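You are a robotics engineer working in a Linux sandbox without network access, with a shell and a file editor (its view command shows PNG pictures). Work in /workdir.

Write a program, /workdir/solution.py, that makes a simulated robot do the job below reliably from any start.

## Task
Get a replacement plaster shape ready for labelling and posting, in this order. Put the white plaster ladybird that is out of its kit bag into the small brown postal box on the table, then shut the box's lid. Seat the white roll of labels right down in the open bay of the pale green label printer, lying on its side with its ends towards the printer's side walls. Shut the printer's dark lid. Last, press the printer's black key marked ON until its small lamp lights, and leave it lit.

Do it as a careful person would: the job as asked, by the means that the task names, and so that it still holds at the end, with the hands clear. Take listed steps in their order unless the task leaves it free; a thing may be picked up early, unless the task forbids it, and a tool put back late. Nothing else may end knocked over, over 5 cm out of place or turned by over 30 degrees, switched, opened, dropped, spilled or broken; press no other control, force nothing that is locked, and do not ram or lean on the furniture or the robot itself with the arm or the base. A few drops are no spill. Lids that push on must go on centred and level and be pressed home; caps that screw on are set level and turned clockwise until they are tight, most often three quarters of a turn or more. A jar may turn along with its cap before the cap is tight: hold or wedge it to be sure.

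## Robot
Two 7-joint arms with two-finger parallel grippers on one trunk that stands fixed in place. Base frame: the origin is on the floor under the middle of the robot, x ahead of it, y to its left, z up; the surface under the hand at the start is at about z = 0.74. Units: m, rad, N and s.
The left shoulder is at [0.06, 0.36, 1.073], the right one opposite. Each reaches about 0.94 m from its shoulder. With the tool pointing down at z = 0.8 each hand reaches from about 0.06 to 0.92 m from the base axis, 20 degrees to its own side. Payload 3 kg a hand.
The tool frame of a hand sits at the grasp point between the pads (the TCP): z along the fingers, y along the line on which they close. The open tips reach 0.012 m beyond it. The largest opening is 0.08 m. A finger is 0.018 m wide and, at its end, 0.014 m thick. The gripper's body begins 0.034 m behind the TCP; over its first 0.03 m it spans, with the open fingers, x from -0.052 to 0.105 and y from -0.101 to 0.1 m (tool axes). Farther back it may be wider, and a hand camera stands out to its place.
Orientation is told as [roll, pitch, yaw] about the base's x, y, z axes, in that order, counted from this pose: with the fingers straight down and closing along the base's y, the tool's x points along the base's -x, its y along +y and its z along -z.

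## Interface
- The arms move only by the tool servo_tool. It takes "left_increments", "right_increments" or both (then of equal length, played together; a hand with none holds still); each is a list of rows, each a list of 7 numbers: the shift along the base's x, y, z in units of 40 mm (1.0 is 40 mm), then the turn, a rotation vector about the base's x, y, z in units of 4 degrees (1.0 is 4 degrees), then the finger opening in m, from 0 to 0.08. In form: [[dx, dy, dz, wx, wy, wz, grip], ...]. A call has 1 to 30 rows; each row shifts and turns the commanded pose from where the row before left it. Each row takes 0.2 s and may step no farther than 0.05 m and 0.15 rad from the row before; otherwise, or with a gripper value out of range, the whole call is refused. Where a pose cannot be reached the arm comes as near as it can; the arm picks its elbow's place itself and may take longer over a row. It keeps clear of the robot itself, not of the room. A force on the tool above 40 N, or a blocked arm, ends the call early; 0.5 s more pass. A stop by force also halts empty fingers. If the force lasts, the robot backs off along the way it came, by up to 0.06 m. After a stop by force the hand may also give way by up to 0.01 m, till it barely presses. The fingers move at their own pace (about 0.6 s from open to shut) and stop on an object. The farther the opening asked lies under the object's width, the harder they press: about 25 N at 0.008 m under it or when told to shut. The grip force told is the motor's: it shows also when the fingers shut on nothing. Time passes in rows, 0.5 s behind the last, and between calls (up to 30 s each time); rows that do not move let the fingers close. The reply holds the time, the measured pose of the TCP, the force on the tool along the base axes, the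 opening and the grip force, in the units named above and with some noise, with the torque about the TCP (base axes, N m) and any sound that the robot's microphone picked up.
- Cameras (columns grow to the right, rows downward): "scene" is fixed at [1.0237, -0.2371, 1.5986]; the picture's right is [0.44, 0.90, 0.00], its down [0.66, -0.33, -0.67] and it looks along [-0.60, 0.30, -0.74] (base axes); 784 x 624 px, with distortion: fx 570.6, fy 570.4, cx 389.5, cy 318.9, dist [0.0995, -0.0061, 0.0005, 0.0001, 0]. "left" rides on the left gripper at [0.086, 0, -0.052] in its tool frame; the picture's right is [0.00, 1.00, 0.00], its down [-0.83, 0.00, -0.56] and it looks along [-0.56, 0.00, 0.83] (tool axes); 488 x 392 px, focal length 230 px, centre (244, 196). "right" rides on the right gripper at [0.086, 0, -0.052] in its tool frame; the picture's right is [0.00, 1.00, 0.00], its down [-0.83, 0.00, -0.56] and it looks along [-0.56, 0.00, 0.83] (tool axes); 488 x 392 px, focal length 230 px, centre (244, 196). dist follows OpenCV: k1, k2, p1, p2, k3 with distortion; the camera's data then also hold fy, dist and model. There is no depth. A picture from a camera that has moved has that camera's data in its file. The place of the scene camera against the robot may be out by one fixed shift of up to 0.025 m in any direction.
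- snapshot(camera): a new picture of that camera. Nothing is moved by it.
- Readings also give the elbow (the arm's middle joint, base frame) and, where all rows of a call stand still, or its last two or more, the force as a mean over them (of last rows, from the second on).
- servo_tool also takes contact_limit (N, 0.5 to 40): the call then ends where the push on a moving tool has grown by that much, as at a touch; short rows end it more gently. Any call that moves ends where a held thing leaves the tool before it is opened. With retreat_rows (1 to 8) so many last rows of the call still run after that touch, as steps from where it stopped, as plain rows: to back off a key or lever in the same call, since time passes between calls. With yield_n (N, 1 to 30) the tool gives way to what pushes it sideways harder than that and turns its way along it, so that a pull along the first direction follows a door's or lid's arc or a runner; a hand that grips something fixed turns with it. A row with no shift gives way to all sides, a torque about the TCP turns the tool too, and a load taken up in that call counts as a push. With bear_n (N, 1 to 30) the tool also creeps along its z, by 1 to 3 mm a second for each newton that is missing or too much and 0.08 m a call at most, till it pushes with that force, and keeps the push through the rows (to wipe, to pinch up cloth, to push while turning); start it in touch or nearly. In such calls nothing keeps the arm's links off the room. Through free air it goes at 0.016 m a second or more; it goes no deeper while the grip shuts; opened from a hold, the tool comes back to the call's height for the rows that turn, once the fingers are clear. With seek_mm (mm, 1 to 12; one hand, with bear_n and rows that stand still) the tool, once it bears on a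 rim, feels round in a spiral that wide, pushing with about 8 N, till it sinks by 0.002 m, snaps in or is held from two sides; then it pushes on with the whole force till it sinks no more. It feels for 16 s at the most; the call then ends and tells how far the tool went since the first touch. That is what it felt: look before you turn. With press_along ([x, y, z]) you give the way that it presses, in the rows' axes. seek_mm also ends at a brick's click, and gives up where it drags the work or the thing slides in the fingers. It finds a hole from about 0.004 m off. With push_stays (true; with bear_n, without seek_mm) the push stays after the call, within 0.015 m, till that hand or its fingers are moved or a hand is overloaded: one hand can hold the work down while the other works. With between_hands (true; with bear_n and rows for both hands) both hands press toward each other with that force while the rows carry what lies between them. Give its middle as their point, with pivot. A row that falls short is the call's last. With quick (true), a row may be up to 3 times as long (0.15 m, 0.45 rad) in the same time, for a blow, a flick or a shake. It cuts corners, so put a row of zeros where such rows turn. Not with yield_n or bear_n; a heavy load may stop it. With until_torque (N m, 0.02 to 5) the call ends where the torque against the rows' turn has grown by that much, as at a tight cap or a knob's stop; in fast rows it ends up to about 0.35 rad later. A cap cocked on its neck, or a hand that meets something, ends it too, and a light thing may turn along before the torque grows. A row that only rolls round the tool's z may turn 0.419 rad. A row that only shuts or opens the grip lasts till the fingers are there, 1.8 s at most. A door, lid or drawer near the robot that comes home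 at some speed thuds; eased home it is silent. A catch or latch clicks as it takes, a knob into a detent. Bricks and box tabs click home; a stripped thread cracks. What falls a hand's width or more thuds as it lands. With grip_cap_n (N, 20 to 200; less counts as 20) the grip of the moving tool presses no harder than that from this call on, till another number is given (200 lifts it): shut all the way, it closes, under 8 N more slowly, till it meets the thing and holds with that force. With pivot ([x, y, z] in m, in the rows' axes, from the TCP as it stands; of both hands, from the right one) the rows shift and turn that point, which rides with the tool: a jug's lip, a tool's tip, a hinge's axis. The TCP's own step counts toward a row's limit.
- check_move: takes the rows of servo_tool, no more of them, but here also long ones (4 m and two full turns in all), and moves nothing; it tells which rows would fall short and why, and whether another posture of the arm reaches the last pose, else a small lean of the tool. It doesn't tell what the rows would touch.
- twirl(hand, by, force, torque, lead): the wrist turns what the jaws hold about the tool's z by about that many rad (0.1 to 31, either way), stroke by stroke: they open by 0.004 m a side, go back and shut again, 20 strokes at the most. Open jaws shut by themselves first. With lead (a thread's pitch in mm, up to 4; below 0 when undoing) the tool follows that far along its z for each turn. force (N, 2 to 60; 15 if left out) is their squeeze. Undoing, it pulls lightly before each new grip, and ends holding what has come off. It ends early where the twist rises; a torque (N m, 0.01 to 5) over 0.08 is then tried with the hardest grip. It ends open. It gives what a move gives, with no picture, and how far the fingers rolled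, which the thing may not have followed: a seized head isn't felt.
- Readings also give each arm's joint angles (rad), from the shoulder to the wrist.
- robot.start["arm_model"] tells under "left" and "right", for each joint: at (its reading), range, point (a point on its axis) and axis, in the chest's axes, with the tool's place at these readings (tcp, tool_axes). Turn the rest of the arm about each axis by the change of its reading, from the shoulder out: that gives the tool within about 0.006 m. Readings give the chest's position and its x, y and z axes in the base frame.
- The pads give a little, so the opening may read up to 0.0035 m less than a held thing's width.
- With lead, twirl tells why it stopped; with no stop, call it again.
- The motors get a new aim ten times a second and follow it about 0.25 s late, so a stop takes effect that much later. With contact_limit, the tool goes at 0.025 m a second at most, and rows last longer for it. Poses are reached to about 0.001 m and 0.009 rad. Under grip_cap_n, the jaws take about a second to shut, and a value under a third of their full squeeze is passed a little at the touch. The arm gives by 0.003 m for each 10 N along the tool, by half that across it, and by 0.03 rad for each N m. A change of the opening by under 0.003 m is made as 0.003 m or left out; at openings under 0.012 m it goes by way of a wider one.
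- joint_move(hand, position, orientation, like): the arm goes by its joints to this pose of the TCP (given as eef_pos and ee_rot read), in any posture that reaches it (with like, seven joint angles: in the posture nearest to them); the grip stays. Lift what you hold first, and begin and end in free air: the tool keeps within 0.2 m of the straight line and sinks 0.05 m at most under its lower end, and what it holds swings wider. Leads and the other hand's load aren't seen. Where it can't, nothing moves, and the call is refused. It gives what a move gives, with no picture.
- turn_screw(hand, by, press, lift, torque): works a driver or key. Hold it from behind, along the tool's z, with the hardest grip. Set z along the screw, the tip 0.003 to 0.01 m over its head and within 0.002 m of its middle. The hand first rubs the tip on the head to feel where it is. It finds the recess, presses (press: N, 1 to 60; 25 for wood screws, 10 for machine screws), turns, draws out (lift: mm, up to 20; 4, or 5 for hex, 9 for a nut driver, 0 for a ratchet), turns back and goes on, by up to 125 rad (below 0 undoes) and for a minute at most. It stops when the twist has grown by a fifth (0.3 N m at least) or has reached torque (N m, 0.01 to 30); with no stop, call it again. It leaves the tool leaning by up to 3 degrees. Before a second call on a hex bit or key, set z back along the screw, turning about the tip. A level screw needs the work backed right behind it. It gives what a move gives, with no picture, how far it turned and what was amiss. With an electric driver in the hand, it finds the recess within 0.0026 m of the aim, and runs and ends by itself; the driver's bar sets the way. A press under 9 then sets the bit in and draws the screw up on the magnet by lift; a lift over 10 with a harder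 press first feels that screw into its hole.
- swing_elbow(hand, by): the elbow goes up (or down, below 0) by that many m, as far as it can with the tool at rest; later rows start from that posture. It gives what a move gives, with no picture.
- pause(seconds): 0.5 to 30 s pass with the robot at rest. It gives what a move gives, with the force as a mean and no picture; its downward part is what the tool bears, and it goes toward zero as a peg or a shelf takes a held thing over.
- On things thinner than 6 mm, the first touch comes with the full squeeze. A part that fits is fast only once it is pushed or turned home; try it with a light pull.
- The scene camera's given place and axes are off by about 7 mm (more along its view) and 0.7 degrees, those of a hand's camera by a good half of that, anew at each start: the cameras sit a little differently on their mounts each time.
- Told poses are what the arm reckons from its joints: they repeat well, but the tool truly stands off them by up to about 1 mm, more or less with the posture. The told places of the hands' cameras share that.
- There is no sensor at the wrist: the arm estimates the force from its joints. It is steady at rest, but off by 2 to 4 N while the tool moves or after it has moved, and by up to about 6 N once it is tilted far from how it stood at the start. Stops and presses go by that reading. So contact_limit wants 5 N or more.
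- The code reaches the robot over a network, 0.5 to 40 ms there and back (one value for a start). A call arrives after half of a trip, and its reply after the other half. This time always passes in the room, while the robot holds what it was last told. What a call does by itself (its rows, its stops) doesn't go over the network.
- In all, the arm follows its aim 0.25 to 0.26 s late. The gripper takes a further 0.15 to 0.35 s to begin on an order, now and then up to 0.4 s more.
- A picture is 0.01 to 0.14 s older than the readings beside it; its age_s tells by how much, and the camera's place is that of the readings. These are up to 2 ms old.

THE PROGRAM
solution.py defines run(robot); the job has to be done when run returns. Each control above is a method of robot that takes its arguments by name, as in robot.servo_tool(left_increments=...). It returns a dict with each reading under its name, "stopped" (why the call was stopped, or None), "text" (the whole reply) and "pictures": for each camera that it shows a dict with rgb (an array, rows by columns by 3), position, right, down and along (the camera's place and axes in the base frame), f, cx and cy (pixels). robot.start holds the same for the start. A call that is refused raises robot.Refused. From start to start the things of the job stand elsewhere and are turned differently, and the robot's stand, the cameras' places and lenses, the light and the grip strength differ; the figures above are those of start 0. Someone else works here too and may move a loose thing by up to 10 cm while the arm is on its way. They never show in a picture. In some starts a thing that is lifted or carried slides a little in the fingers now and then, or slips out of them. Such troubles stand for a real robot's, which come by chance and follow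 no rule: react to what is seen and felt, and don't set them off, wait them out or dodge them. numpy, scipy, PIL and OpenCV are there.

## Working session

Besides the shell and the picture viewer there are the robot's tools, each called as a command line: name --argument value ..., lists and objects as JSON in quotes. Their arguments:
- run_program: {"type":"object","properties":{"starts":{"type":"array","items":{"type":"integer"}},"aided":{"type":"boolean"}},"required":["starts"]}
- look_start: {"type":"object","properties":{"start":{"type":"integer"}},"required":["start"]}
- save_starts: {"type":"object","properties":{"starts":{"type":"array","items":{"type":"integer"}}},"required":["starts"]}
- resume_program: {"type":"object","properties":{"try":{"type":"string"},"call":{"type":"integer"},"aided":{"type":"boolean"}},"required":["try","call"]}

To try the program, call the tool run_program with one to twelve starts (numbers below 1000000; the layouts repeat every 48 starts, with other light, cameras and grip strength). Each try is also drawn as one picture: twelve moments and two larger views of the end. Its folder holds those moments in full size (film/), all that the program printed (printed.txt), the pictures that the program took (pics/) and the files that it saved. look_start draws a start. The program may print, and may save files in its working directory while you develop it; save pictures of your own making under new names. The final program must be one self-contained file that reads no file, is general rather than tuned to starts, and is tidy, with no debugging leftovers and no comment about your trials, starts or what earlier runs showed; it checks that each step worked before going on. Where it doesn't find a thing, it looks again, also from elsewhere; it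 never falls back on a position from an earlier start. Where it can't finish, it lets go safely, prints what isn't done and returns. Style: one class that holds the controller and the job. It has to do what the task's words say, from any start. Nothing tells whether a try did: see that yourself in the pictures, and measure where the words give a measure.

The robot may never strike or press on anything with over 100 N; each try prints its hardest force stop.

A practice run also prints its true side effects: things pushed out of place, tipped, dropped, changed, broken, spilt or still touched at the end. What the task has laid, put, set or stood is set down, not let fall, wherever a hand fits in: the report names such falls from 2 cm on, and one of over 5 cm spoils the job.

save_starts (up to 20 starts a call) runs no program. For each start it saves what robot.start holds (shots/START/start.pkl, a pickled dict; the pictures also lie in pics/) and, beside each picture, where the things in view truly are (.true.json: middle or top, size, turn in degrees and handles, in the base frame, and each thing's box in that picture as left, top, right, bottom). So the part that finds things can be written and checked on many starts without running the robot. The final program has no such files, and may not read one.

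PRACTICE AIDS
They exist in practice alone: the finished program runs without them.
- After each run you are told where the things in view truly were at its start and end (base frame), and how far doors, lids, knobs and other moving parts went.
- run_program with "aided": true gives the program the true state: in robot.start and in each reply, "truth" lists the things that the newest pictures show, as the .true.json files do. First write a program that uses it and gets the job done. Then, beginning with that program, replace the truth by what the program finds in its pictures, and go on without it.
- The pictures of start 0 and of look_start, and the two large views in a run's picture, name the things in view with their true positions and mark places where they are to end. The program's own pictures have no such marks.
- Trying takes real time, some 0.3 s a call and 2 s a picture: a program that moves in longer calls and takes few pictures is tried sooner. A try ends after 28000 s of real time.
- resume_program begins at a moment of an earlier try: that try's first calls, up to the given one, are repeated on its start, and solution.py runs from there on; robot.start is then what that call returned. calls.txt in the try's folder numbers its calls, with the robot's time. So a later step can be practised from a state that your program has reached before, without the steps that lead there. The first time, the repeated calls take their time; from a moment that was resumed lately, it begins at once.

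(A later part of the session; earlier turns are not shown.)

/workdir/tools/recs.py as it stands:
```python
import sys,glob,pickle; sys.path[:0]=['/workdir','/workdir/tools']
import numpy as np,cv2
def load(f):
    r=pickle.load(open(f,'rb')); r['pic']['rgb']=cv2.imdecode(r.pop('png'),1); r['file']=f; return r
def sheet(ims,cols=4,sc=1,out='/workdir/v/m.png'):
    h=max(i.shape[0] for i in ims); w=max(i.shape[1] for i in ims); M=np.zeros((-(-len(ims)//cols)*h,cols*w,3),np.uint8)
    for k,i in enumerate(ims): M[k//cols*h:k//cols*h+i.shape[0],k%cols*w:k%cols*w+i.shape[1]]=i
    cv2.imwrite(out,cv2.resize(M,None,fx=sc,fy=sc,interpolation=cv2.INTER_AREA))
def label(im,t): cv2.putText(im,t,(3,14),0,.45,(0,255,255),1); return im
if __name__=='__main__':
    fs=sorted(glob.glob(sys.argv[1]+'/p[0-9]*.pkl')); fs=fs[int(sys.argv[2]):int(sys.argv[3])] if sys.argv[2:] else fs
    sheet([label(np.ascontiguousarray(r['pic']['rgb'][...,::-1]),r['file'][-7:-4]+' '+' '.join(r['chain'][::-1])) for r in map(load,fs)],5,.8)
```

run_program --starts '[288,289,290,291,292,293,294,295,296,297,298,299]'

```text
start 288: the program ran to its end; ended at 216 s after 103 calls; force stops 0; side effects: none; picture: runs/027_start288/film.png
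truly, at the start (base frame, m): plaster ladybird middle [0.482, 0.02, 0.746], turned -158.0 degrees; postal box top [0.516, -0.162, 0.743], turned -174.0 degrees; postal box lid middle [0.527, -0.277, 0.845], turned to 130.0 degrees (shut 0.0, open 130.0); label roll middle [0.745, 0.343, 0.764], turned 60.0 degrees; label roll bay top [0.557, 0.231, 0.752], turned 76.0 degrees; printer lid middle [0.506, 0.244, 0.848], turned to 110.0 degrees (shut 0.0, open 110.0); printer power key middle [0.603, 0.188, 0.81], slid to -0.0 (shut 0.0, open 0.002); printer print key middle [0.618, 0.247, 0.81], slid to -0.0 (shut 0.0, open 0.002); postal box middle [0.516, -0.162, 0.762], turned -174.0 degrees; label printer middle [0.597, 0.221, 0.775], turned 76.0 degrees; crimson and blue paint strip middle [0.631, 0.464, 0.766], turned -93.0 degrees; crimson paint lid middle [0.631, 0.481, 0.774], turned to -0.0 degrees (shut 0.0, open 150.0); pink paint lid middle [0.474, 0.45, 0.756], turned to -0.0 degrees (shut 0.0, open 150.0); large dotted plaster heart middle [0.663, 0.459, 0.765], turned -89.0 degrees; self-seal flap middle [0.563, 0.467, 0.749], turned to 0.0 degrees (shut 0.0, open 165.0); lips painting kit middle [0.664, 0.472, 0.767], turned -87.0 degrees
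truly, at the end (base frame, m): postal box top [0.516, -0.161, 0.743], turned -174.0 degrees; postal box lid middle [0.515, -0.153, 0.785], turned to -0.0 degrees (shut 0.0, open 130.0); label roll middle [0.556, 0.232, 0.776], turned -104.0 degrees; printer lid middle [0.556, 0.231, 0.813], turned to -0.0 degrees (shut 0.0, open 110.0); printer power key middle [0.603, 0.188, 0.81], slid to -0.0 (shut 0.0, open 0.002); magenta and lilac paint strip middle [0.501, 0.554, 0.766], turned -93.0 degrees; red and pink paint strip middle [0.477, 0.468, 0.748], turned -97.0 degrees; ring painting kit middle [0.509, 0.47, 0.749], turned -92.0 degrees; frame painting kit middle [0.534, 0.556, 0.767], turned -91.0 degrees; pink and yellow paint strip middle [0.46, 0.557, 0.748], turned -89.0 degrees; plaster heart frame middle [0.534, 0.556, 0.765], turned -89.0 degrees; plaster heart ring middle [0.511, 0.463, 0.747], turned -89.0 degrees; cloud painting kit middle [0.49, 0.561, 0.749], turned -88.0 degrees; plaster button cloud middle [0.485, 0.555, 0.746], turned -89.0 degrees; mini paint brush middle [0.511, 0.51, 0.743], turned 176.0 degrees; ornate plaster heart middle [0.534, 0.488, 0.747], turned -89.0 degrees
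truly, parts that move: postal box lid turns from 0 (shut) to 130 (open) degrees: 130 at the start, -0 to 130 on the way, -0 at the end; printer lid turns from 0 (shut) to 110 (open) degrees: 110 at the start, -0 to 110 on the way, -0 at the end; printer power key slides from 0 (shut) to 2 (open) mm: -0 at the start, -0 to 1.2 on the way, -0 at the end; printer print key slides from 0 (shut) to 2 (open) mm: -0 at the start, -0 to -0 on the way, -0 at the end; crimson paint lid turns from 0 (shut) to 150 (open) degrees: -0 at the start, -0 to -0 on the way, -0 at the end; pink paint lid turns from 0 (shut) to 150 (open) degrees: -0 at the start, -0 to -0 on the way, -0 at the end; self-seal flap turns from 0 (shut) to 165 (open) degrees: 0 at the start, 0 to 0 on the way, 0 at the end; lilac paint lid turns from 0 (shut) to 150 (open) degrees: -0 at the start, -0 to -0 on the way, -0 at the end
Done: find the things
Done: put the ladybird into the box
Done: shut the box
Done: seat the roll in the printer
Done: shut the printer
Done: switch the printer on

start 289: the program ran to its end; ended at 191 s after 90 calls; force stops 0; side effects: none; picture: runs/027_start289/film.png
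truly, at the start (base frame, m): plaster ladybird middle [0.778, 0.22, 0.746], turned -106.0 degrees; postal box top [0.448, -0.073, 0.743], turned -3.0 degrees; postal box lid middle [0.454, 0.042, 0.845], turned to 130.0 degrees (shut 0.0, open 130.0); label roll middle [0.782, 0.077, 0.764], turned 44.0 degrees; label roll bay top [0.616, 0.024, 0.752], turned 76.0 degrees; printer lid middle [0.565, 0.037, 0.848], turned to 110.0 degrees (shut 0.0, open 110.0); printer power key middle [0.662, -0.019, 0.81], slid to -0.0 (shut 0.0, open 0.002); postal box middle [0.448, -0.073, 0.762], turned -3.0 degrees; printer print key middle [0.676, 0.039, 0.81], slid to -0.0 (shut 0.0, open 0.002); label printer middle [0.656, 0.014, 0.775], turned 76.0 degrees; pink paint lid middle [0.794, 0.408, 0.756], turned to -0.0 degrees (shut 0.0, open 150.0); peach paint lid middle [0.872, 0.331, 0.756], turned to -0.0 degrees (shut 0.0, open 150.0); plaster heart ring middle [0.83, 0.391, 0.747], turned -134.0 degrees; red and pink paint strip middle [0.809, 0.418, 0.748], turned -142.0 degrees; ring painting kit middle [0.834, 0.397, 0.749], turned -137.0 degrees; self-seal flap middle [0.869, 0.357, 0.749], turned to 0.0 degrees (shut 0.0, open 165.0)
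truly, at the end (base frame, m): postal box lid middle [0.448, -0.082, 0.785], turned to -0.0 degrees (shut 0.0, open 130.0); printer lid middle [0.615, 0.024, 0.813], turned to -0.0 degrees (shut 0.0, open 110.0); printer power key middle [0.662, -0.019, 0.81], slid to -0.0 (shut 0.0, open 0.002)
truly, parts that move: postal box lid turns from 0 (shut) to 130 (open) degrees: 130 at the start, -0 to 130 on the way, -0 at the end; printer lid turns from 0 (shut) to 110 (open) degrees: 110 at the start, -0 to 110 on the way, -0 at the end; printer power key slides from 0 (shut) to 2 (open) mm: -0 at the start, -0 to 1.2 on the way, -0 at the end; printer print key slides from 0 (shut) to 2 (open) mm: -0 at the start, -0 to -0 on the way, -0 at the end; pink paint lid turns from 0 (shut) to 150 (open) degrees: -0 at the start, -0 to -0 on the way, -0 at the end; peach paint lid turns from 0 (shut) to 150 (open) degrees: -0 at the start, -0 to -0 on the way, -0 at the end; self-seal flap turns from 0 (shut) to 165 (open) degrees: 0 at the start, 0 to 0 on the way, 0 at the end; blue paint lid turns from 0 (shut) to 150 (open) degrees: -0 at the start, -0 to -0 on the way, -0 at the end
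Done: find the things
Done: put the ladybird into the box
Done: shut the box
Done: seat the roll in the printer
Done: shut the printer
Done: switch the printer on

start 290: the program ran to its end; ended at 196 s after 94 calls; force stops 0; side effects: none; picture: runs/027_start290/film.png
truly, at the start (base frame, m): plaster ladybird middle [0.652, -0.05, 0.746], turned 172.0 degrees; postal box top [0.458, -0.16, 0.743], turned -145.0 degrees; postal box lid middle [0.525, -0.254, 0.845], turned to 130.0 degrees (shut 0.0, open 130.0); label roll middle [0.856, 0.156, 0.764], turned -138.0 degrees; printer lid middle [0.884, -0.038, 0.848], turned to 110.0 degrees (shut 0.0, open 110.0); printer power key middle [0.791, 0.024, 0.81], slid to -0.0 (shut 0.0, open 0.002); postal box middle [0.458, -0.16, 0.762], turned -145.0 degrees; printer print key middle [0.773, -0.033, 0.81], slid to -0.0 (shut 0.0, open 0.002)
truly, at the end (base frame, m): postal box top [0.456, -0.157, 0.743], turned -145.0 degrees; postal box lid middle [0.451, -0.15, 0.785], turned to -0.0 degrees (shut 0.0, open 130.0); label roll middle [0.83, -0.024, 0.776], turned -110.0 degrees; printer lid middle [0.832, -0.026, 0.813], turned to -0.0 degrees (shut 0.0, open 110.0); printer power key middle [0.79, 0.021, 0.81], slid to -0.0 (shut 0.0, open 0.002)
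truly, parts that move: postal box lid turns from 0 (shut) to 130 (open) degrees: 130 at the start, -0 to 130 on the way, -0 at the end; printer lid turns from 0 (shut) to 110 (open) degrees: 110 at the start, -0 to 110 on the way, -0 at the end; printer power key slides from 0 (shut) to 2 (open) mm: -0 at the start, -0 to 1.2 on the way, -0 at the end; printer print key slides from 0 (shut) to 2 (open) mm: -0 at the start, -0 to -0 on the way, -0 at the end; self-seal flap turns from 0 (shut) to 165 (open) degrees: 0 at the start, 0 to 0 on the way, 0 at the end; pink paint lid turns from 0 (shut) to 150 (open) degrees: -0 at the start, -0 to -0 on the way, -0 at the end; ink pad lid turns from 0 (shut) to 165 (open) degrees: -0 at the start, -0 to -0 on the way, -0 at the end; peach paint lid turns from 0 (shut) to 150 (open) degrees: -0 at the start, -0 to -0 on the way, -0 at the end
Done: find the things
Done: put the ladybird into the box
Done: shut the box
Done: seat the roll in the printer
Done: shut the printer
Done: switch the printer on

start 291: the program ran to its end; ended at 204 s after 99 calls; force stops 0; side effects: none; picture: runs/027_start291/film.png
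truly, at the start (base frame, m): plaster ladybird middle [0.795, 0.202, 0.746], turned -102.0 degrees; postal box top [0.473, -0.163, 0.743], turned 80.0 degrees; postal box lid middle [0.36, -0.142, 0.845], turned to 130.0 degrees (shut 0.0, open 130.0); label roll middle [0.827, -0.011, 0.764], turned 175.0 degrees; label roll bay top [0.605, 0.075, 0.752], turned 106.0 degrees; printer lid middle [0.554, 0.06, 0.848], turned to 110.0 degrees (shut 0.0, open 110.0); printer power key middle [0.666, 0.061, 0.81], slid to -0.0 (shut 0.0, open 0.002); printer print key middle [0.649, 0.118, 0.81], slid to -0.0 (shut 0.0, open 0.002); label printer middle [0.644, 0.086, 0.775], turned 106.0 degrees; postal box middle [0.473, -0.163, 0.762], turned 80.0 degrees
truly, at the end (base frame, m): postal box top [0.474, -0.164, 0.743], turned 80.0 degrees; postal box lid middle [0.483, -0.166, 0.785], turned to -0.0 degrees (shut 0.0, open 130.0); label roll middle [0.612, 0.077, 0.776], turned -74.0 degrees; printer lid middle [0.604, 0.076, 0.813], turned to -0.0 degrees (shut 0.0, open 110.0); printer power key middle [0.665, 0.062, 0.81], slid to -0.0 (shut 0.0, open 0.002)
truly, parts that move: postal box lid turns from 0 (shut) to 130 (open) degrees: 130 at the start, -0 to 130 on the way, -0 at the end; printer lid turns from 0 (shut) to 110 (open) degrees: 110 at the start, -0 to 110 on the way, -0 at the end; printer power key slides from 0 (shut) to 2 (open) mm: -0 at the start, -0 to 1.2 on the way, -0 at the end; printer print key slides from 0 (shut) to 2 (open) mm: -0 at the start, -0 to -0 on the way, -0 at the end; pink paint lid turns from 0 (shut) to 150 (open) degrees: -0 at the start, -0 to -0 on the way, -0 at the end; self-seal flap turns from 0 (shut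) to 165 (open) degrees: 0 at the start, 0 to 0 on the way, 0 at the end; peach paint lid turns from 0 (shut) to 150 (open) degrees: -0 at the start, -0 to -0 on the way, -0 at the end; blue paint lid turns from 0 (shut) to 150 (open) degrees: -0 at the start, -0 to -0 on the way, -0 at the end
Done: find the things
Done: put the ladybird into the box
Done: shut the box
Done: seat the roll in the printer
Done: shut the printer
Done: switch the printer on

start 292: the program ran to its end; ended at 195 s after 96 calls; force stops 0; side effects: none; picture: runs/027_start292/film.png
truly, at the start (base frame, m): plaster ladybird middle [0.497, 0.03, 0.746], turned -176.0 degrees; postal box top [0.4, -0.088, 0.743], turned -132.0 degrees; postal box lid middle [0.486, -0.165, 0.845], turned to 130.0 degrees (shut 0.0, open 130.0); label roll middle [0.735, 0.157, 0.764], turned 152.0 degrees; label roll bay top [0.622, -0.027, 0.752], turned 150.0 degrees; printer lid middle [0.596, -0.072, 0.848], turned to 110.0 degrees (shut 0.0, open 110.0); printer power key middle [0.675, 0.006, 0.81], slid to -0.0 (shut 0.0, open 0.002); printer print key middle [0.623, 0.036, 0.81], slid to -0.0 (shut 0.0, open 0.002); ink pad lid middle [0.762, -0.45, 0.755], turned to -0.0 degrees (shut 0.0, open 165.0); label printer middle [0.642, 0.009, 0.775], turned 150.0 degrees; ink pad middle [0.764, -0.452, 0.747], turned -135.0 degrees; rubber stamp middle [0.856, -0.389, 0.779], turned -135.0 degrees; postal box middle [0.4, -0.088, 0.762], turned -132.0 degrees
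truly, at the end (base frame, m): postal box lid middle [0.384, -0.074, 0.785], turned to -0.0 degrees (shut 0.0, open 130.0); printer lid middle [0.622, -0.027, 0.813], turned to -0.0 degrees (shut 0.0, open 110.0); printer power key middle [0.675, 0.006, 0.81], slid to -0.0 (shut 0.0, open 0.002)
truly, parts that move: postal box lid turns from 0 (shut) to 130 (open) degrees: 130 at the start, -0 to 130 on the way, -0 at the end; printer lid turns from 0 (shut) to 110 (open) degrees: 110 at the start, -0 to 110 on the way, -0 at the end; printer power key slides from 0 (shut) to 2 (open) mm: -0 at the start, -0 to 1.3 on the way, -0 at the end; printer print key slides from 0 (shut) to 2 (open) mm: -0 at the start, -0 to -0 on the way, -0 at the end; ink pad lid turns from 0 (shut) to 165 (open) degrees: -0 at the start, -0 to -0 on the way, -0 at the end; kitchen scale tare button slides from 0 (shut) to 2 (open) mm: -0 at the start, -0 to -0 on the way, -0 at the end; blue paint lid turns from 0 (shut) to 150 (open) degrees: -0 at the start, -0 to -0 on the way, -0 at the end; peach paint lid turns from 0 (shut) to 150 (open) degrees: -0 at the start, -0 to -0 on the way, -0 at the end
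Done: find the things
Done: put the ladybird into the box
Done: shut the box
Done: seat the roll in the printer
Done: shut the printer
Done: switch the printer on

start 293: the program ran to its end; ended at 245 s after 131 calls; force stops 0; side effects: none; picture: runs/027_start293/film.png
truly, at the start (base frame, m): plaster ladybird middle [0.757, 0.123, 0.746], turned -171.0 degrees; postal box lid middle [0.516, -0.054, 0.845], turned to 130.0 degrees (shut 0.0, open 130.0); label roll middle [0.855, 0.186, 0.764], turned -17.0 degrees; label roll bay top [0.627, 0.035, 0.752], turned -141.0 degrees; printer lid middle [0.66, -0.006, 0.848], turned to 110.0 degrees (shut 0.0, open 110.0); printer power key middle [0.616, 0.097, 0.81], slid to -0.0 (shut 0.0, open 0.002); printer print key middle [0.569, 0.059, 0.81], slid to -0.0 (shut 0.0, open 0.002); postal box middle [0.417, -0.113, 0.762], turned -59.0 degrees; label printer middle [0.601, 0.067, 0.775], turned -141.0 degrees; ink pad lid middle [0.797, -0.486, 0.755], turned to -0.0 degrees (shut 0.0, open 165.0)
truly, at the end (base frame, m): postal box top [0.417, -0.114, 0.743], turned -59.0 degrees; postal box lid middle [0.41, -0.118, 0.785], turned to -0.0 degrees (shut 0.0, open 130.0); printer lid middle [0.628, 0.035, 0.813], turned to -0.0 degrees (shut 0.0, open 110.0); printer power key middle [0.616, 0.097, 0.81], slid to -0.0 (shut 0.0, open 0.002)
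truly, parts that move: postal box lid turns from 0 (shut) to 130 (open) degrees: 130 at the start, -0 to 130 on the way, -0 at the end; printer lid turns from 0 (shut) to 110 (open) degrees: 110 at the start, -0 to 110 on the way, -0 at the end; printer power key slides from 0 (shut) to 2 (open) mm: -0 at the start, -0 to 1.2 on the way, -0 at the end; printer print key slides from 0 (shut) to 2 (open) mm: -0 at the start, -0 to -0 on the way, -0 at the end; ink pad lid turns from 0 (shut) to 165 (open) degrees: -0 at the start, -0 to -0 on the way, -0 at the end; self-seal flap turns from 0 (shut) to 165 (open) degrees: 0 at the start, 0 to 0 on the way, 0 at the end; self-seal flap turns from 0 (shut) to 165 (open) degrees: 0 at the start, 0 to 0 on the way, 0 at the end; blue paint lid turns from 0 (shut) to 150 (open) degrees: -0 at the start, -0 to -0 on the way, -0 at the end
Done: find the things
Done: put the ladybird into the box
Done: shut the box
The roll slipped out of the fingers.
Done: seat the roll in the printer
Done: shut the printer
Done: switch the printer on

start 294: the program ran to its end; ended at 192 s after 98 calls; force stops 0; side effects: none; picture: runs/027_start294/film.png
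truly, at the start (base frame, m): plaster ladybird middle [0.568, 0.181, 0.746], turned -96.0 degrees; postal box top [0.46, -0.105, 0.743], turned 126.0 degrees; postal box lid middle [0.367, -0.173, 0.845], turned to 130.0 degrees (shut 0.0, open 130.0); label roll middle [0.839, 0.223, 0.764], turned -6.0 degrees; label roll bay top [0.677, 0.123, 0.752], turned 115.0 degrees; printer lid middle [0.629, 0.101, 0.848], turned to 110.0 degrees (shut 0.0, open 110.0); printer power key middle [0.739, 0.119, 0.81], slid to -0.0 (shut 0.0, open 0.002); printer print key middle [0.714, 0.174, 0.81], slid to -0.0 (shut 0.0, open 0.002); label printer middle [0.714, 0.141, 0.775], turned 115.0 degrees; postal box middle [0.46, -0.105, 0.762], turned 126.0 degrees
truly, at the end (base frame, m): postal box top [0.462, -0.103, 0.743], turned 126.0 degrees; postal box lid middle [0.469, -0.099, 0.785], turned to -0.0 degrees (shut 0.0, open 130.0); printer lid middle [0.676, 0.123, 0.813], turned to -0.0 degrees (shut 0.0, open 110.0); printer power key middle [0.739, 0.119, 0.81], slid to -0.0 (shut 0.0, open 0.002)
truly, parts that move: postal box lid turns from 0 (shut) to 130 (open) degrees: 130 at the start, -0 to 130 on the way, -0 at the end; printer lid turns from 0 (shut) to 110 (open) degrees: 110 at the start, -0 to 110 on the way, -0 at the end; printer power key slides from 0 (shut) to 2 (open) mm: -0 at the start, -0 to 1 on the way, -0 at the end; printer print key slides from 0 (shut) to 2 (open) mm: -0 at the start, -0 to -0 on the way, -0 at the end; peach paint lid turns from 0 (shut) to 150 (open) degrees: -0 at the start, -0 to -0 on the way, -0 at the end; blue paint lid turns from 0 (shut) to 150 (open) degrees: -0 at the start, -0 to -0 on the way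, -0 at the end; pink paint lid turns from 0 (shut) to 150 (open) degrees: -0 at the start, -0 to -0 on the way, -0 at the end; self-seal flap turns from 0 (shut) to 165 (open) degrees: 0 at the start, 0 to 0 on the way, 0 at the end
Done: find the things
Done: put the ladybird into the box
Done: shut the box
Done: seat the roll in the printer
Done: shut the printer
Done: switch the printer on

start 295: the program ran to its end; ended at 243 s after 120 calls; force stops 0; side effects: none; picture: runs/027_start295/film.png
truly, at the start (base frame, m): plaster ladybird middle [0.747, 0.207, 0.746], turned -19.0 degrees; postal box top [0.517, 0.049, 0.743], turned 81.0 degrees; postal box lid middle [0.403, 0.067, 0.845], turned to 130.0 degrees (shut 0.0, open 130.0); label roll middle [0.759, 0.083, 0.764], turned 43.0 degrees; printer lid middle [0.708, -0.147, 0.848], turned to 110.0 degrees (shut 0.0, open 110.0); printer power key middle [0.818, -0.166, 0.81], slid to -0.0 (shut 0.0, open 0.002); postal box middle [0.517, 0.049, 0.762], turned 81.0 degrees; printer print key middle [0.813, -0.106, 0.81], slid to -0.0 (shut 0.0, open 0.002); label printer middle [0.802, -0.138, 0.775], turned 96.0 degrees; ink pad lid middle [0.797, -0.486, 0.755], turned to -0.0 degrees (shut 0.0, open 165.0); ink pad middle [0.799, -0.488, 0.747], turned -135.0 degrees; rubber stamp middle [0.891, -0.424, 0.779], turned -135.0 degrees
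truly, at the end (base frame, m): postal box lid middle [0.531, 0.047, 0.785], turned to -0.0 degrees (shut 0.0, open 130.0); label roll middle [0.763, -0.14, 0.776], turned 95.0 degrees; label roll bay top [0.761, -0.14, 0.752], turned 95.0 degrees; printer lid middle [0.76, -0.14, 0.813], turned to -0.0 degrees (shut 0.0, open 110.0); printer power key middle [0.818, -0.165, 0.81], slid to -0.0 (shut 0.0, open 0.002)
truly, parts that move: postal box lid turns from 0 (shut) to 130 (open) degrees: 130 at the start, -0 to 130 on the way, -0 at the end; printer lid turns from 0 (shut) to 110 (open) degrees: 110 at the start, -0 to 110 on the way, -0 at the end; printer power key slides from 0 (shut) to 2 (open) mm: -0 at the start, -0 to 1.2 on the way, -0 at the end; printer print key slides from 0 (shut) to 2 (open) mm: -0 at the start, -0 to -0 on the way, -0 at the end; ink pad lid turns from 0 (shut) to 165 (open) degrees: -0 at the start, -0 to -0 on the way, -0 at the end; kitchen scale tare button slides from 0 (shut) to 2 (open) mm: -0 at the start, -0 to -0 on the way, -0 at the end; blue paint lid turns from 0 (shut) to 150 (open) degrees: -0 at the start, -0 to -0 on the way, -0 at the end; crimson paint lid turns from 0 (shut) to 150 (open) degrees: -0 at the start, -0 to -0 on the way, -0 at the end
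Done: find the things
Done: put the ladybird into the box
Done: shut the box
Done: seat the roll in the printer
Done: shut the printer
Done: switch the printer on

start 296: the program ran to its end; ended at 196 s after 93 calls; force stops 0; side effects: none; picture: runs/027_start296/film.png
truly, at the start (base frame, m): plaster ladybird middle [0.872, 0.177, 0.746], turned 145.0 degrees; postal box top [0.448, -0.108, 0.743], turned 14.0 degrees; postal box lid middle [0.421, 0.004, 0.845], turned to 130.0 degrees (shut 0.0, open 130.0); label roll middle [0.91, 0.112, 0.764], turned 79.0 degrees; label roll bay top [0.767, 0.016, 0.752], turned -147.0 degrees; printer lid middle [0.796, -0.029, 0.848], turned to 110.0 degrees (shut 0.0, open 110.0); printer power key middle [0.763, 0.078, 0.81], slid to -0.0 (shut 0.0, open 0.002); printer print key middle [0.712, 0.046, 0.81], slid to -0.0 (shut 0.0, open 0.002); pink paint lid middle [0.794, 0.407, 0.756], turned to -0.0 degrees (shut 0.0, open 150.0); label printer middle [0.745, 0.051, 0.775], turned -147.0 degrees; red and pink paint strip middle [0.809, 0.418, 0.748], turned -142.0 degrees; plaster heart ring middle [0.83, 0.391, 0.747], turned -134.0 degrees; ring painting kit middle [0.834, 0.397, 0.749], turned -137.0 degrees; red paint lid middle [0.823, 0.43, 0.756], turned to -0.0 degrees (shut 0.0, open 150.0); peach paint lid middle [0.872, 0.331, 0.756], turned to -0.0 degrees (shut 0.0, open 150.0); blue paint lid middle [0.902, 0.295, 0.774], turned to -0.0 degrees (shut 0.0, open 150.0)
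truly, at the end (base frame, m): postal box top [0.447, -0.109, 0.743], turned 13.0 degrees; postal box lid middle [0.449, -0.117, 0.785], turned to -0.0 degrees (shut 0.0, open 130.0); printer lid middle [0.768, 0.015, 0.813], turned to -0.0 degrees (shut 0.0, open 110.0); printer power key middle [0.763, 0.078, 0.81], slid to -0.0 (shut 0.0, open 0.002)
truly, parts that move: postal box lid turns from 0 (shut) to 130 (open) degrees: 130 at the start, -0 to 130 on the way, -0 at the end; printer lid turns from 0 (shut) to 110 (open) degrees: 110 at the start, -0 to 110 on the way, -0 at the end; printer power key slides from 0 (shut) to 2 (open) mm: -0 at the start, -0 to 1.3 on the way, -0 at the end; printer print key slides from 0 (shut) to 2 (open) mm: -0 at the start, -0 to -0 on the way, -0 at the end; pink paint lid turns from 0 (shut) to 150 (open) degrees: -0 at the start, -0 to -0 on the way, -0 at the end; red paint lid turns from 0 (shut) to 150 (open) degrees: -0 at the start, -0 to -0 on the way, -0 at the end; peach paint lid turns from 0 (shut) to 150 (open) degrees: -0 at the start, -0 to -0 on the way, -0 at the end; blue paint lid turns from 0 (shut) to 150 (open) degrees: -0 at the start, -0 to -0 on the way, -0 at the end
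Done: find the things
Done: put the ladybird into the box
Done: shut the box
Done: seat the roll in the printer
Done: shut the printer
Done: switch the printer on

start 297: the program ran to its end; ended at 200 s after 96 calls; force stops 0; side effects: none; picture: runs/027_start297/film.png
truly, at the start (base frame, m): plaster ladybird middle [0.642, 0.263, 0.746], turned 162.0 degrees; postal box top [0.328, -0.102, 0.743], turned 35.0 degrees; postal box lid middle [0.262, -0.007, 0.845], turned to 130.0 degrees (shut 0.0, open 130.0); label roll middle [0.691, 0.118, 0.764], turned -111.0 degrees; label roll bay top [0.684, -0.189, 0.752], turned -172.0 degrees; printer lid middle [0.691, -0.241, 0.848], turned to 110.0 degrees (shut 0.0, open 110.0); printer power key middle [0.706, -0.13, 0.81], slid to -0.0 (shut 0.0, open 0.002); crimson and blue paint strip middle [0.845, 0.307, 0.766], turned -138.0 degrees; large dotted plaster heart middle [0.864, 0.28, 0.765], turned -134.0 degrees; printer print key middle [0.646, -0.138, 0.81], slid to -0.0 (shut 0.0, open 0.002); lips painting kit middle [0.874, 0.289, 0.767], turned -132.0 degrees; plaster sweetheart plaque middle [0.829, 0.313, 0.747], turned -134.0 degrees; mini paint brush middle [0.838, 0.011, 0.742], turned -132.0 degrees; sweetheart painting kit middle [0.837, 0.321, 0.749], turned -138.0 degrees; red and peach paint strip middle [0.815, 0.342, 0.748], turned -142.0 degrees; plaster swirl heart middle [0.896, 0.236, 0.747], turned -134.0 degrees
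truly, at the end (base frame, m): postal box lid middle [0.333, -0.11, 0.785], turned to -0.0 degrees (shut 0.0, open 130.0); label roll middle [0.683, -0.18, 0.776], turned -172.0 degrees; printer lid middle [0.684, -0.189, 0.813], turned to -0.0 degrees (shut 0.0, open 110.0); printer power key middle [0.706, -0.13, 0.81], slid to -0.0 (shut 0.0, open 0.002)
truly, parts that move: postal box lid turns from 0 (shut) to 130 (open) degrees: 130 at the start, -0 to 130 on the way, -0 at the end; printer lid turns from 0 (shut) to 110 (open) degrees: 110 at the start, -0 to 110 on the way, -0 at the end; printer power key slides from 0 (shut) to 2 (open) mm: -0 at the start, -0 to 1.1 on the way, -0 at the end; printer print key slides from 0 (shut) to 2 (open) mm: -0 at the start, -0 to -0 on the way, -0 at the end; kitchen scale tare button slides from 0 (shut) to 2 (open) mm: -0 at the start, -0 to -0 on the way, -0 at the end; blue paint lid turns from 0 (shut) to 150 (open) degrees: -0 at the start, -0 to -0 on the way, -0 at the end; peach paint lid turns from 0 (shut) to 150 (open) degrees: -0 at the start, -0 to -0 on the way, -0 at the end; self-seal flap turns from 0 (shut) to 165 (open) degrees: 0 at the start, 0 to 0 on the way, 0 at the end
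Done: find the things
Done: put the ladybird into the box
Done: shut the box
Done: seat the roll in the printer
Done: shut the printer
Done: switch the printer on

start 298: the program ran to its end; ended at 217 s after 109 calls; force stops 0; side effects: none; picture: runs/027_start298/film.png
truly, at the start (base frame, m): plaster ladybird middle [0.769, 0.218, 0.746], turned 91.0 degrees; postal box top [0.311, -0.059, 0.743], turned 138.0 degrees; postal box lid middle [0.233, -0.144, 0.845], turned to 130.0 degrees (shut 0.0, open 130.0); label roll middle [0.773, -0.068, 0.764], turned 147.0 degrees; label roll bay top [0.639, -0.094, 0.752], turned -79.0 degrees; printer lid middle [0.691, -0.084, 0.848], turned to 110.0 degrees (shut 0.0, open 110.0); printer power key middle [0.58, -0.074, 0.81], slid to -0.0 (shut 0.0, open 0.002); printer print key middle [0.59, -0.133, 0.81], slid to -0.0 (shut 0.0, open 0.002); ink pad lid middle [0.726, -0.486, 0.755], turned to -0.0 degrees (shut 0.0, open 165.0); label printer middle [0.598, -0.101, 0.775], turned -79.0 degrees; blue paint lid middle [0.831, 0.295, 0.774], turned to -0.0 degrees (shut 0.0, open 150.0); ink pad middle [0.728, -0.488, 0.747], turned -135.0 degrees; rubber stamp middle [0.82, -0.424, 0.779], turned -135.0 degrees
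truly, at the end (base frame, m): postal box top [0.314, -0.057, 0.743], turned 138.0 degrees; postal box lid middle [0.319, -0.051, 0.785], turned to -0.0 degrees (shut 0.0, open 130.0); label roll middle [0.645, -0.093, 0.776], turned 101.0 degrees; printer lid middle [0.64, -0.094, 0.813], turned to -0.0 degrees (shut 0.0, open 110.0); printer power key middle [0.58, -0.074, 0.81], slid to -0.0 (shut 0.0, open 0.002)
truly, parts that move: postal box lid turns from 0 (shut) to 130 (open) degrees: 130 at the start, -0 to 130 on the way, -0 at the end; printer lid turns from 0 (shut) to 110 (open) degrees: 110 at the start, -0 to 110 on the way, -0 at the end; printer power key slides from 0 (shut) to 2 (open) mm: -0 at the start, -0 to 1.2 on the way, -0 at the end; printer print key slides from 0 (shut) to 2 (open) mm: -0 at the start, -0 to -0 on the way, -0 at the end; ink pad lid turns from 0 (shut) to 165 (open) degrees: -0 at the start, -0 to -0 on the way, -0 at the end; blue paint lid turns from 0 (shut) to 150 (open) degrees: -0 at the start, -0 to -0 on the way, -0 at the end; kitchen scale tare button slides from 0 (shut) to 2 (open) mm: -0 at the start, -0 to -0 on the way, -0 at the end; peach paint lid turns from 0 (shut) to 150 (open) degrees: -0 at the start, -0 to -0 on the way, -0 at the end
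Done: find the things
Done: put the ladybird into the box
Done: shut the box
Done: seat the roll in the printer
Done: shut the printer
Done: switch the printer on

start 299: the program ran to its end; ended at 231 s after 113 calls; force stops 0; side effects: none; picture: runs/027_start299/film.png
truly, at the start (base frame, m): plaster ladybird middle [0.881, 0.185, 0.746], turned 2.0 degrees; postal box top [0.634, 0.101, 0.743], turned 60.0 degrees; postal box lid middle [0.534, 0.158, 0.845], turned to 130.0 degrees (shut 0.0, open 130.0); label roll middle [0.831, 0.095, 0.764], turned 44.0 degrees; label roll bay top [0.768, -0.156, 0.752], turned 179.0 degrees; printer lid middle [0.767, -0.208, 0.848], turned to 110.0 degrees (shut 0.0, open 110.0); printer power key middle [0.799, -0.101, 0.81], slid to -0.0 (shut 0.0, open 0.002); postal box middle [0.634, 0.101, 0.762], turned 60.0 degrees; printer print key middle [0.739, -0.1, 0.81], slid to -0.0 (shut 0.0, open 0.002); label printer middle [0.769, -0.114, 0.775], turned 179.0 degrees; pink paint lid middle [0.83, 0.443, 0.756], turned to -0.0 degrees (shut 0.0, open 150.0)
truly, at the end (base frame, m): postal box top [0.635, 0.1, 0.743], turned 60.0 degrees; postal box lid middle [0.642, 0.096, 0.785], turned to -0.0 degrees (shut 0.0, open 130.0); label roll middle [0.771, -0.151, 0.776], turned 179.0 degrees; printer lid middle [0.768, -0.156, 0.813], turned to -0.0 degrees (shut 0.0, open 110.0); printer power key middle [0.799, -0.101, 0.81], slid to -0.0 (shut 0.0, open 0.002)
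truly, parts that move: postal box lid turns from 0 (shut) to 130 (open) degrees: 130 at the start, -0 to 130 on the way, -0 at the end; printer lid turns from 0 (shut) to 110 (open) degrees: 110 at the start, -0 to 110 on the way, -0 at the end; printer power key slides from 0 (shut) to 2 (open) mm: -0 at the start, -0 to 1.2 on the way, -0 at the end; printer print key slides from 0 (shut) to 2 (open) mm: -0 at the start, -0 to -0 on the way, -0 at the end; pink paint lid turns from 0 (shut) to 150 (open) degrees: -0 at the start, -0 to -0 on the way, -0 at the end; blue paint lid turns from 0 (shut) to 150 (open) degrees: -0 at the start, -0 to -0 on the way, -0 at the end; peach paint lid turns from 0 (shut) to 150 (open) degrees: -0 at the start, -0 to -0 on the way, -0 at the end; crimson paint lid turns from 0 (shut) to 150 (open) degrees: -0 at the start, -0 to -0 on the way, -0 at the end
Done: find the things
Done: put the ladybird into the box
Done: shut the box
Done: seat the roll in the printer
Done: shut the printer
Done: switch the printer on
```

```bash
cd /workdir && cmp solution.py cand_v2.py && echo same && OMP_NUM_THREADS=1 OPENBLAS_NUM_THREADS=1 python3 tools/verify.py 027 && ls -la v/m.png && cat tools/verify.py && ls
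```

```text
same
-rw-r--r-- 1 agent agent 1404822 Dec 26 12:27 v/m.png
"""For each unaided run: last close views of the open box, the shut box, the open printer and the printer at the end."""
import sys,glob,json,re; sys.path[:0]=['/workdir','/workdir/tools']
from recs import *; from data import things,places; from job import *
def crop(f,pt,half):
    j=json.load(open(f[:-4]+'.json')); A=np.column_stack([j['right'],j['down'],j['along']]); l=(pt-j['position'])@A
    if l[2]<.05 or np.linalg.norm(l)>.42: return None
    c=l[:2]/l[2]*j['f']+[j['cx'],j['cy']]
    if not(40<c[0]<448 and 30<c[1]<290): return None
    k=80/(half/l[2]*j['f']); return label(cv2.warpAffine(cv2.imread(f),np.array([[k,0,80-k*c[0]],[0,k,80-k*c[1]]]),(160,160)),f[-12:-4].strip('/s')[:4]),j['position'][2]
rows=[]
for d in sorted(glob.glob('runs/'+sys.argv[1]+'_*'),key=lambda d:int(d.split('start')[1])):
    s=int(d.split('start')[1]); P=places(things(s%48)); fs=[f for f in sorted(glob.glob(d+'/pics/*.png')) if not f.split('/')[-1].startswith('000')]
    box=[(f,c) for f in fs[9:] if (c:=crop(f,origin_of(P['box'])+.02*UP,.11)) and c[1]>.95]
    def white(c):
        m=c[0][35:125,35:125].astype(float); return ((m[...,0]>.62*m[...,2])&(m.sum(-1)>200)).mean()
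    b=[c for f,c in box if .02<white(c)<.2][:1] or [box[-1][1]]
    pr=[c for f in fs if (c:=crop(f,on_table(P['printer'],[0,-.02,.06]),.085)) and c[1]>.97]
    rows+=[label(b[0][0],'          %d'%s),pr[-3][0],pr[-1][0]]
sheet(rows,12,1)
__pycache__
base.py
build.sh
cand_v2.py
dev.py
droptest.py
droptest2.py
good_v1.py
job.py
part_geo.py
part_job.py
part_vis.py
pics
runs
shots
solution.py
solution_backup1.py
start0
tools
v
v1
```

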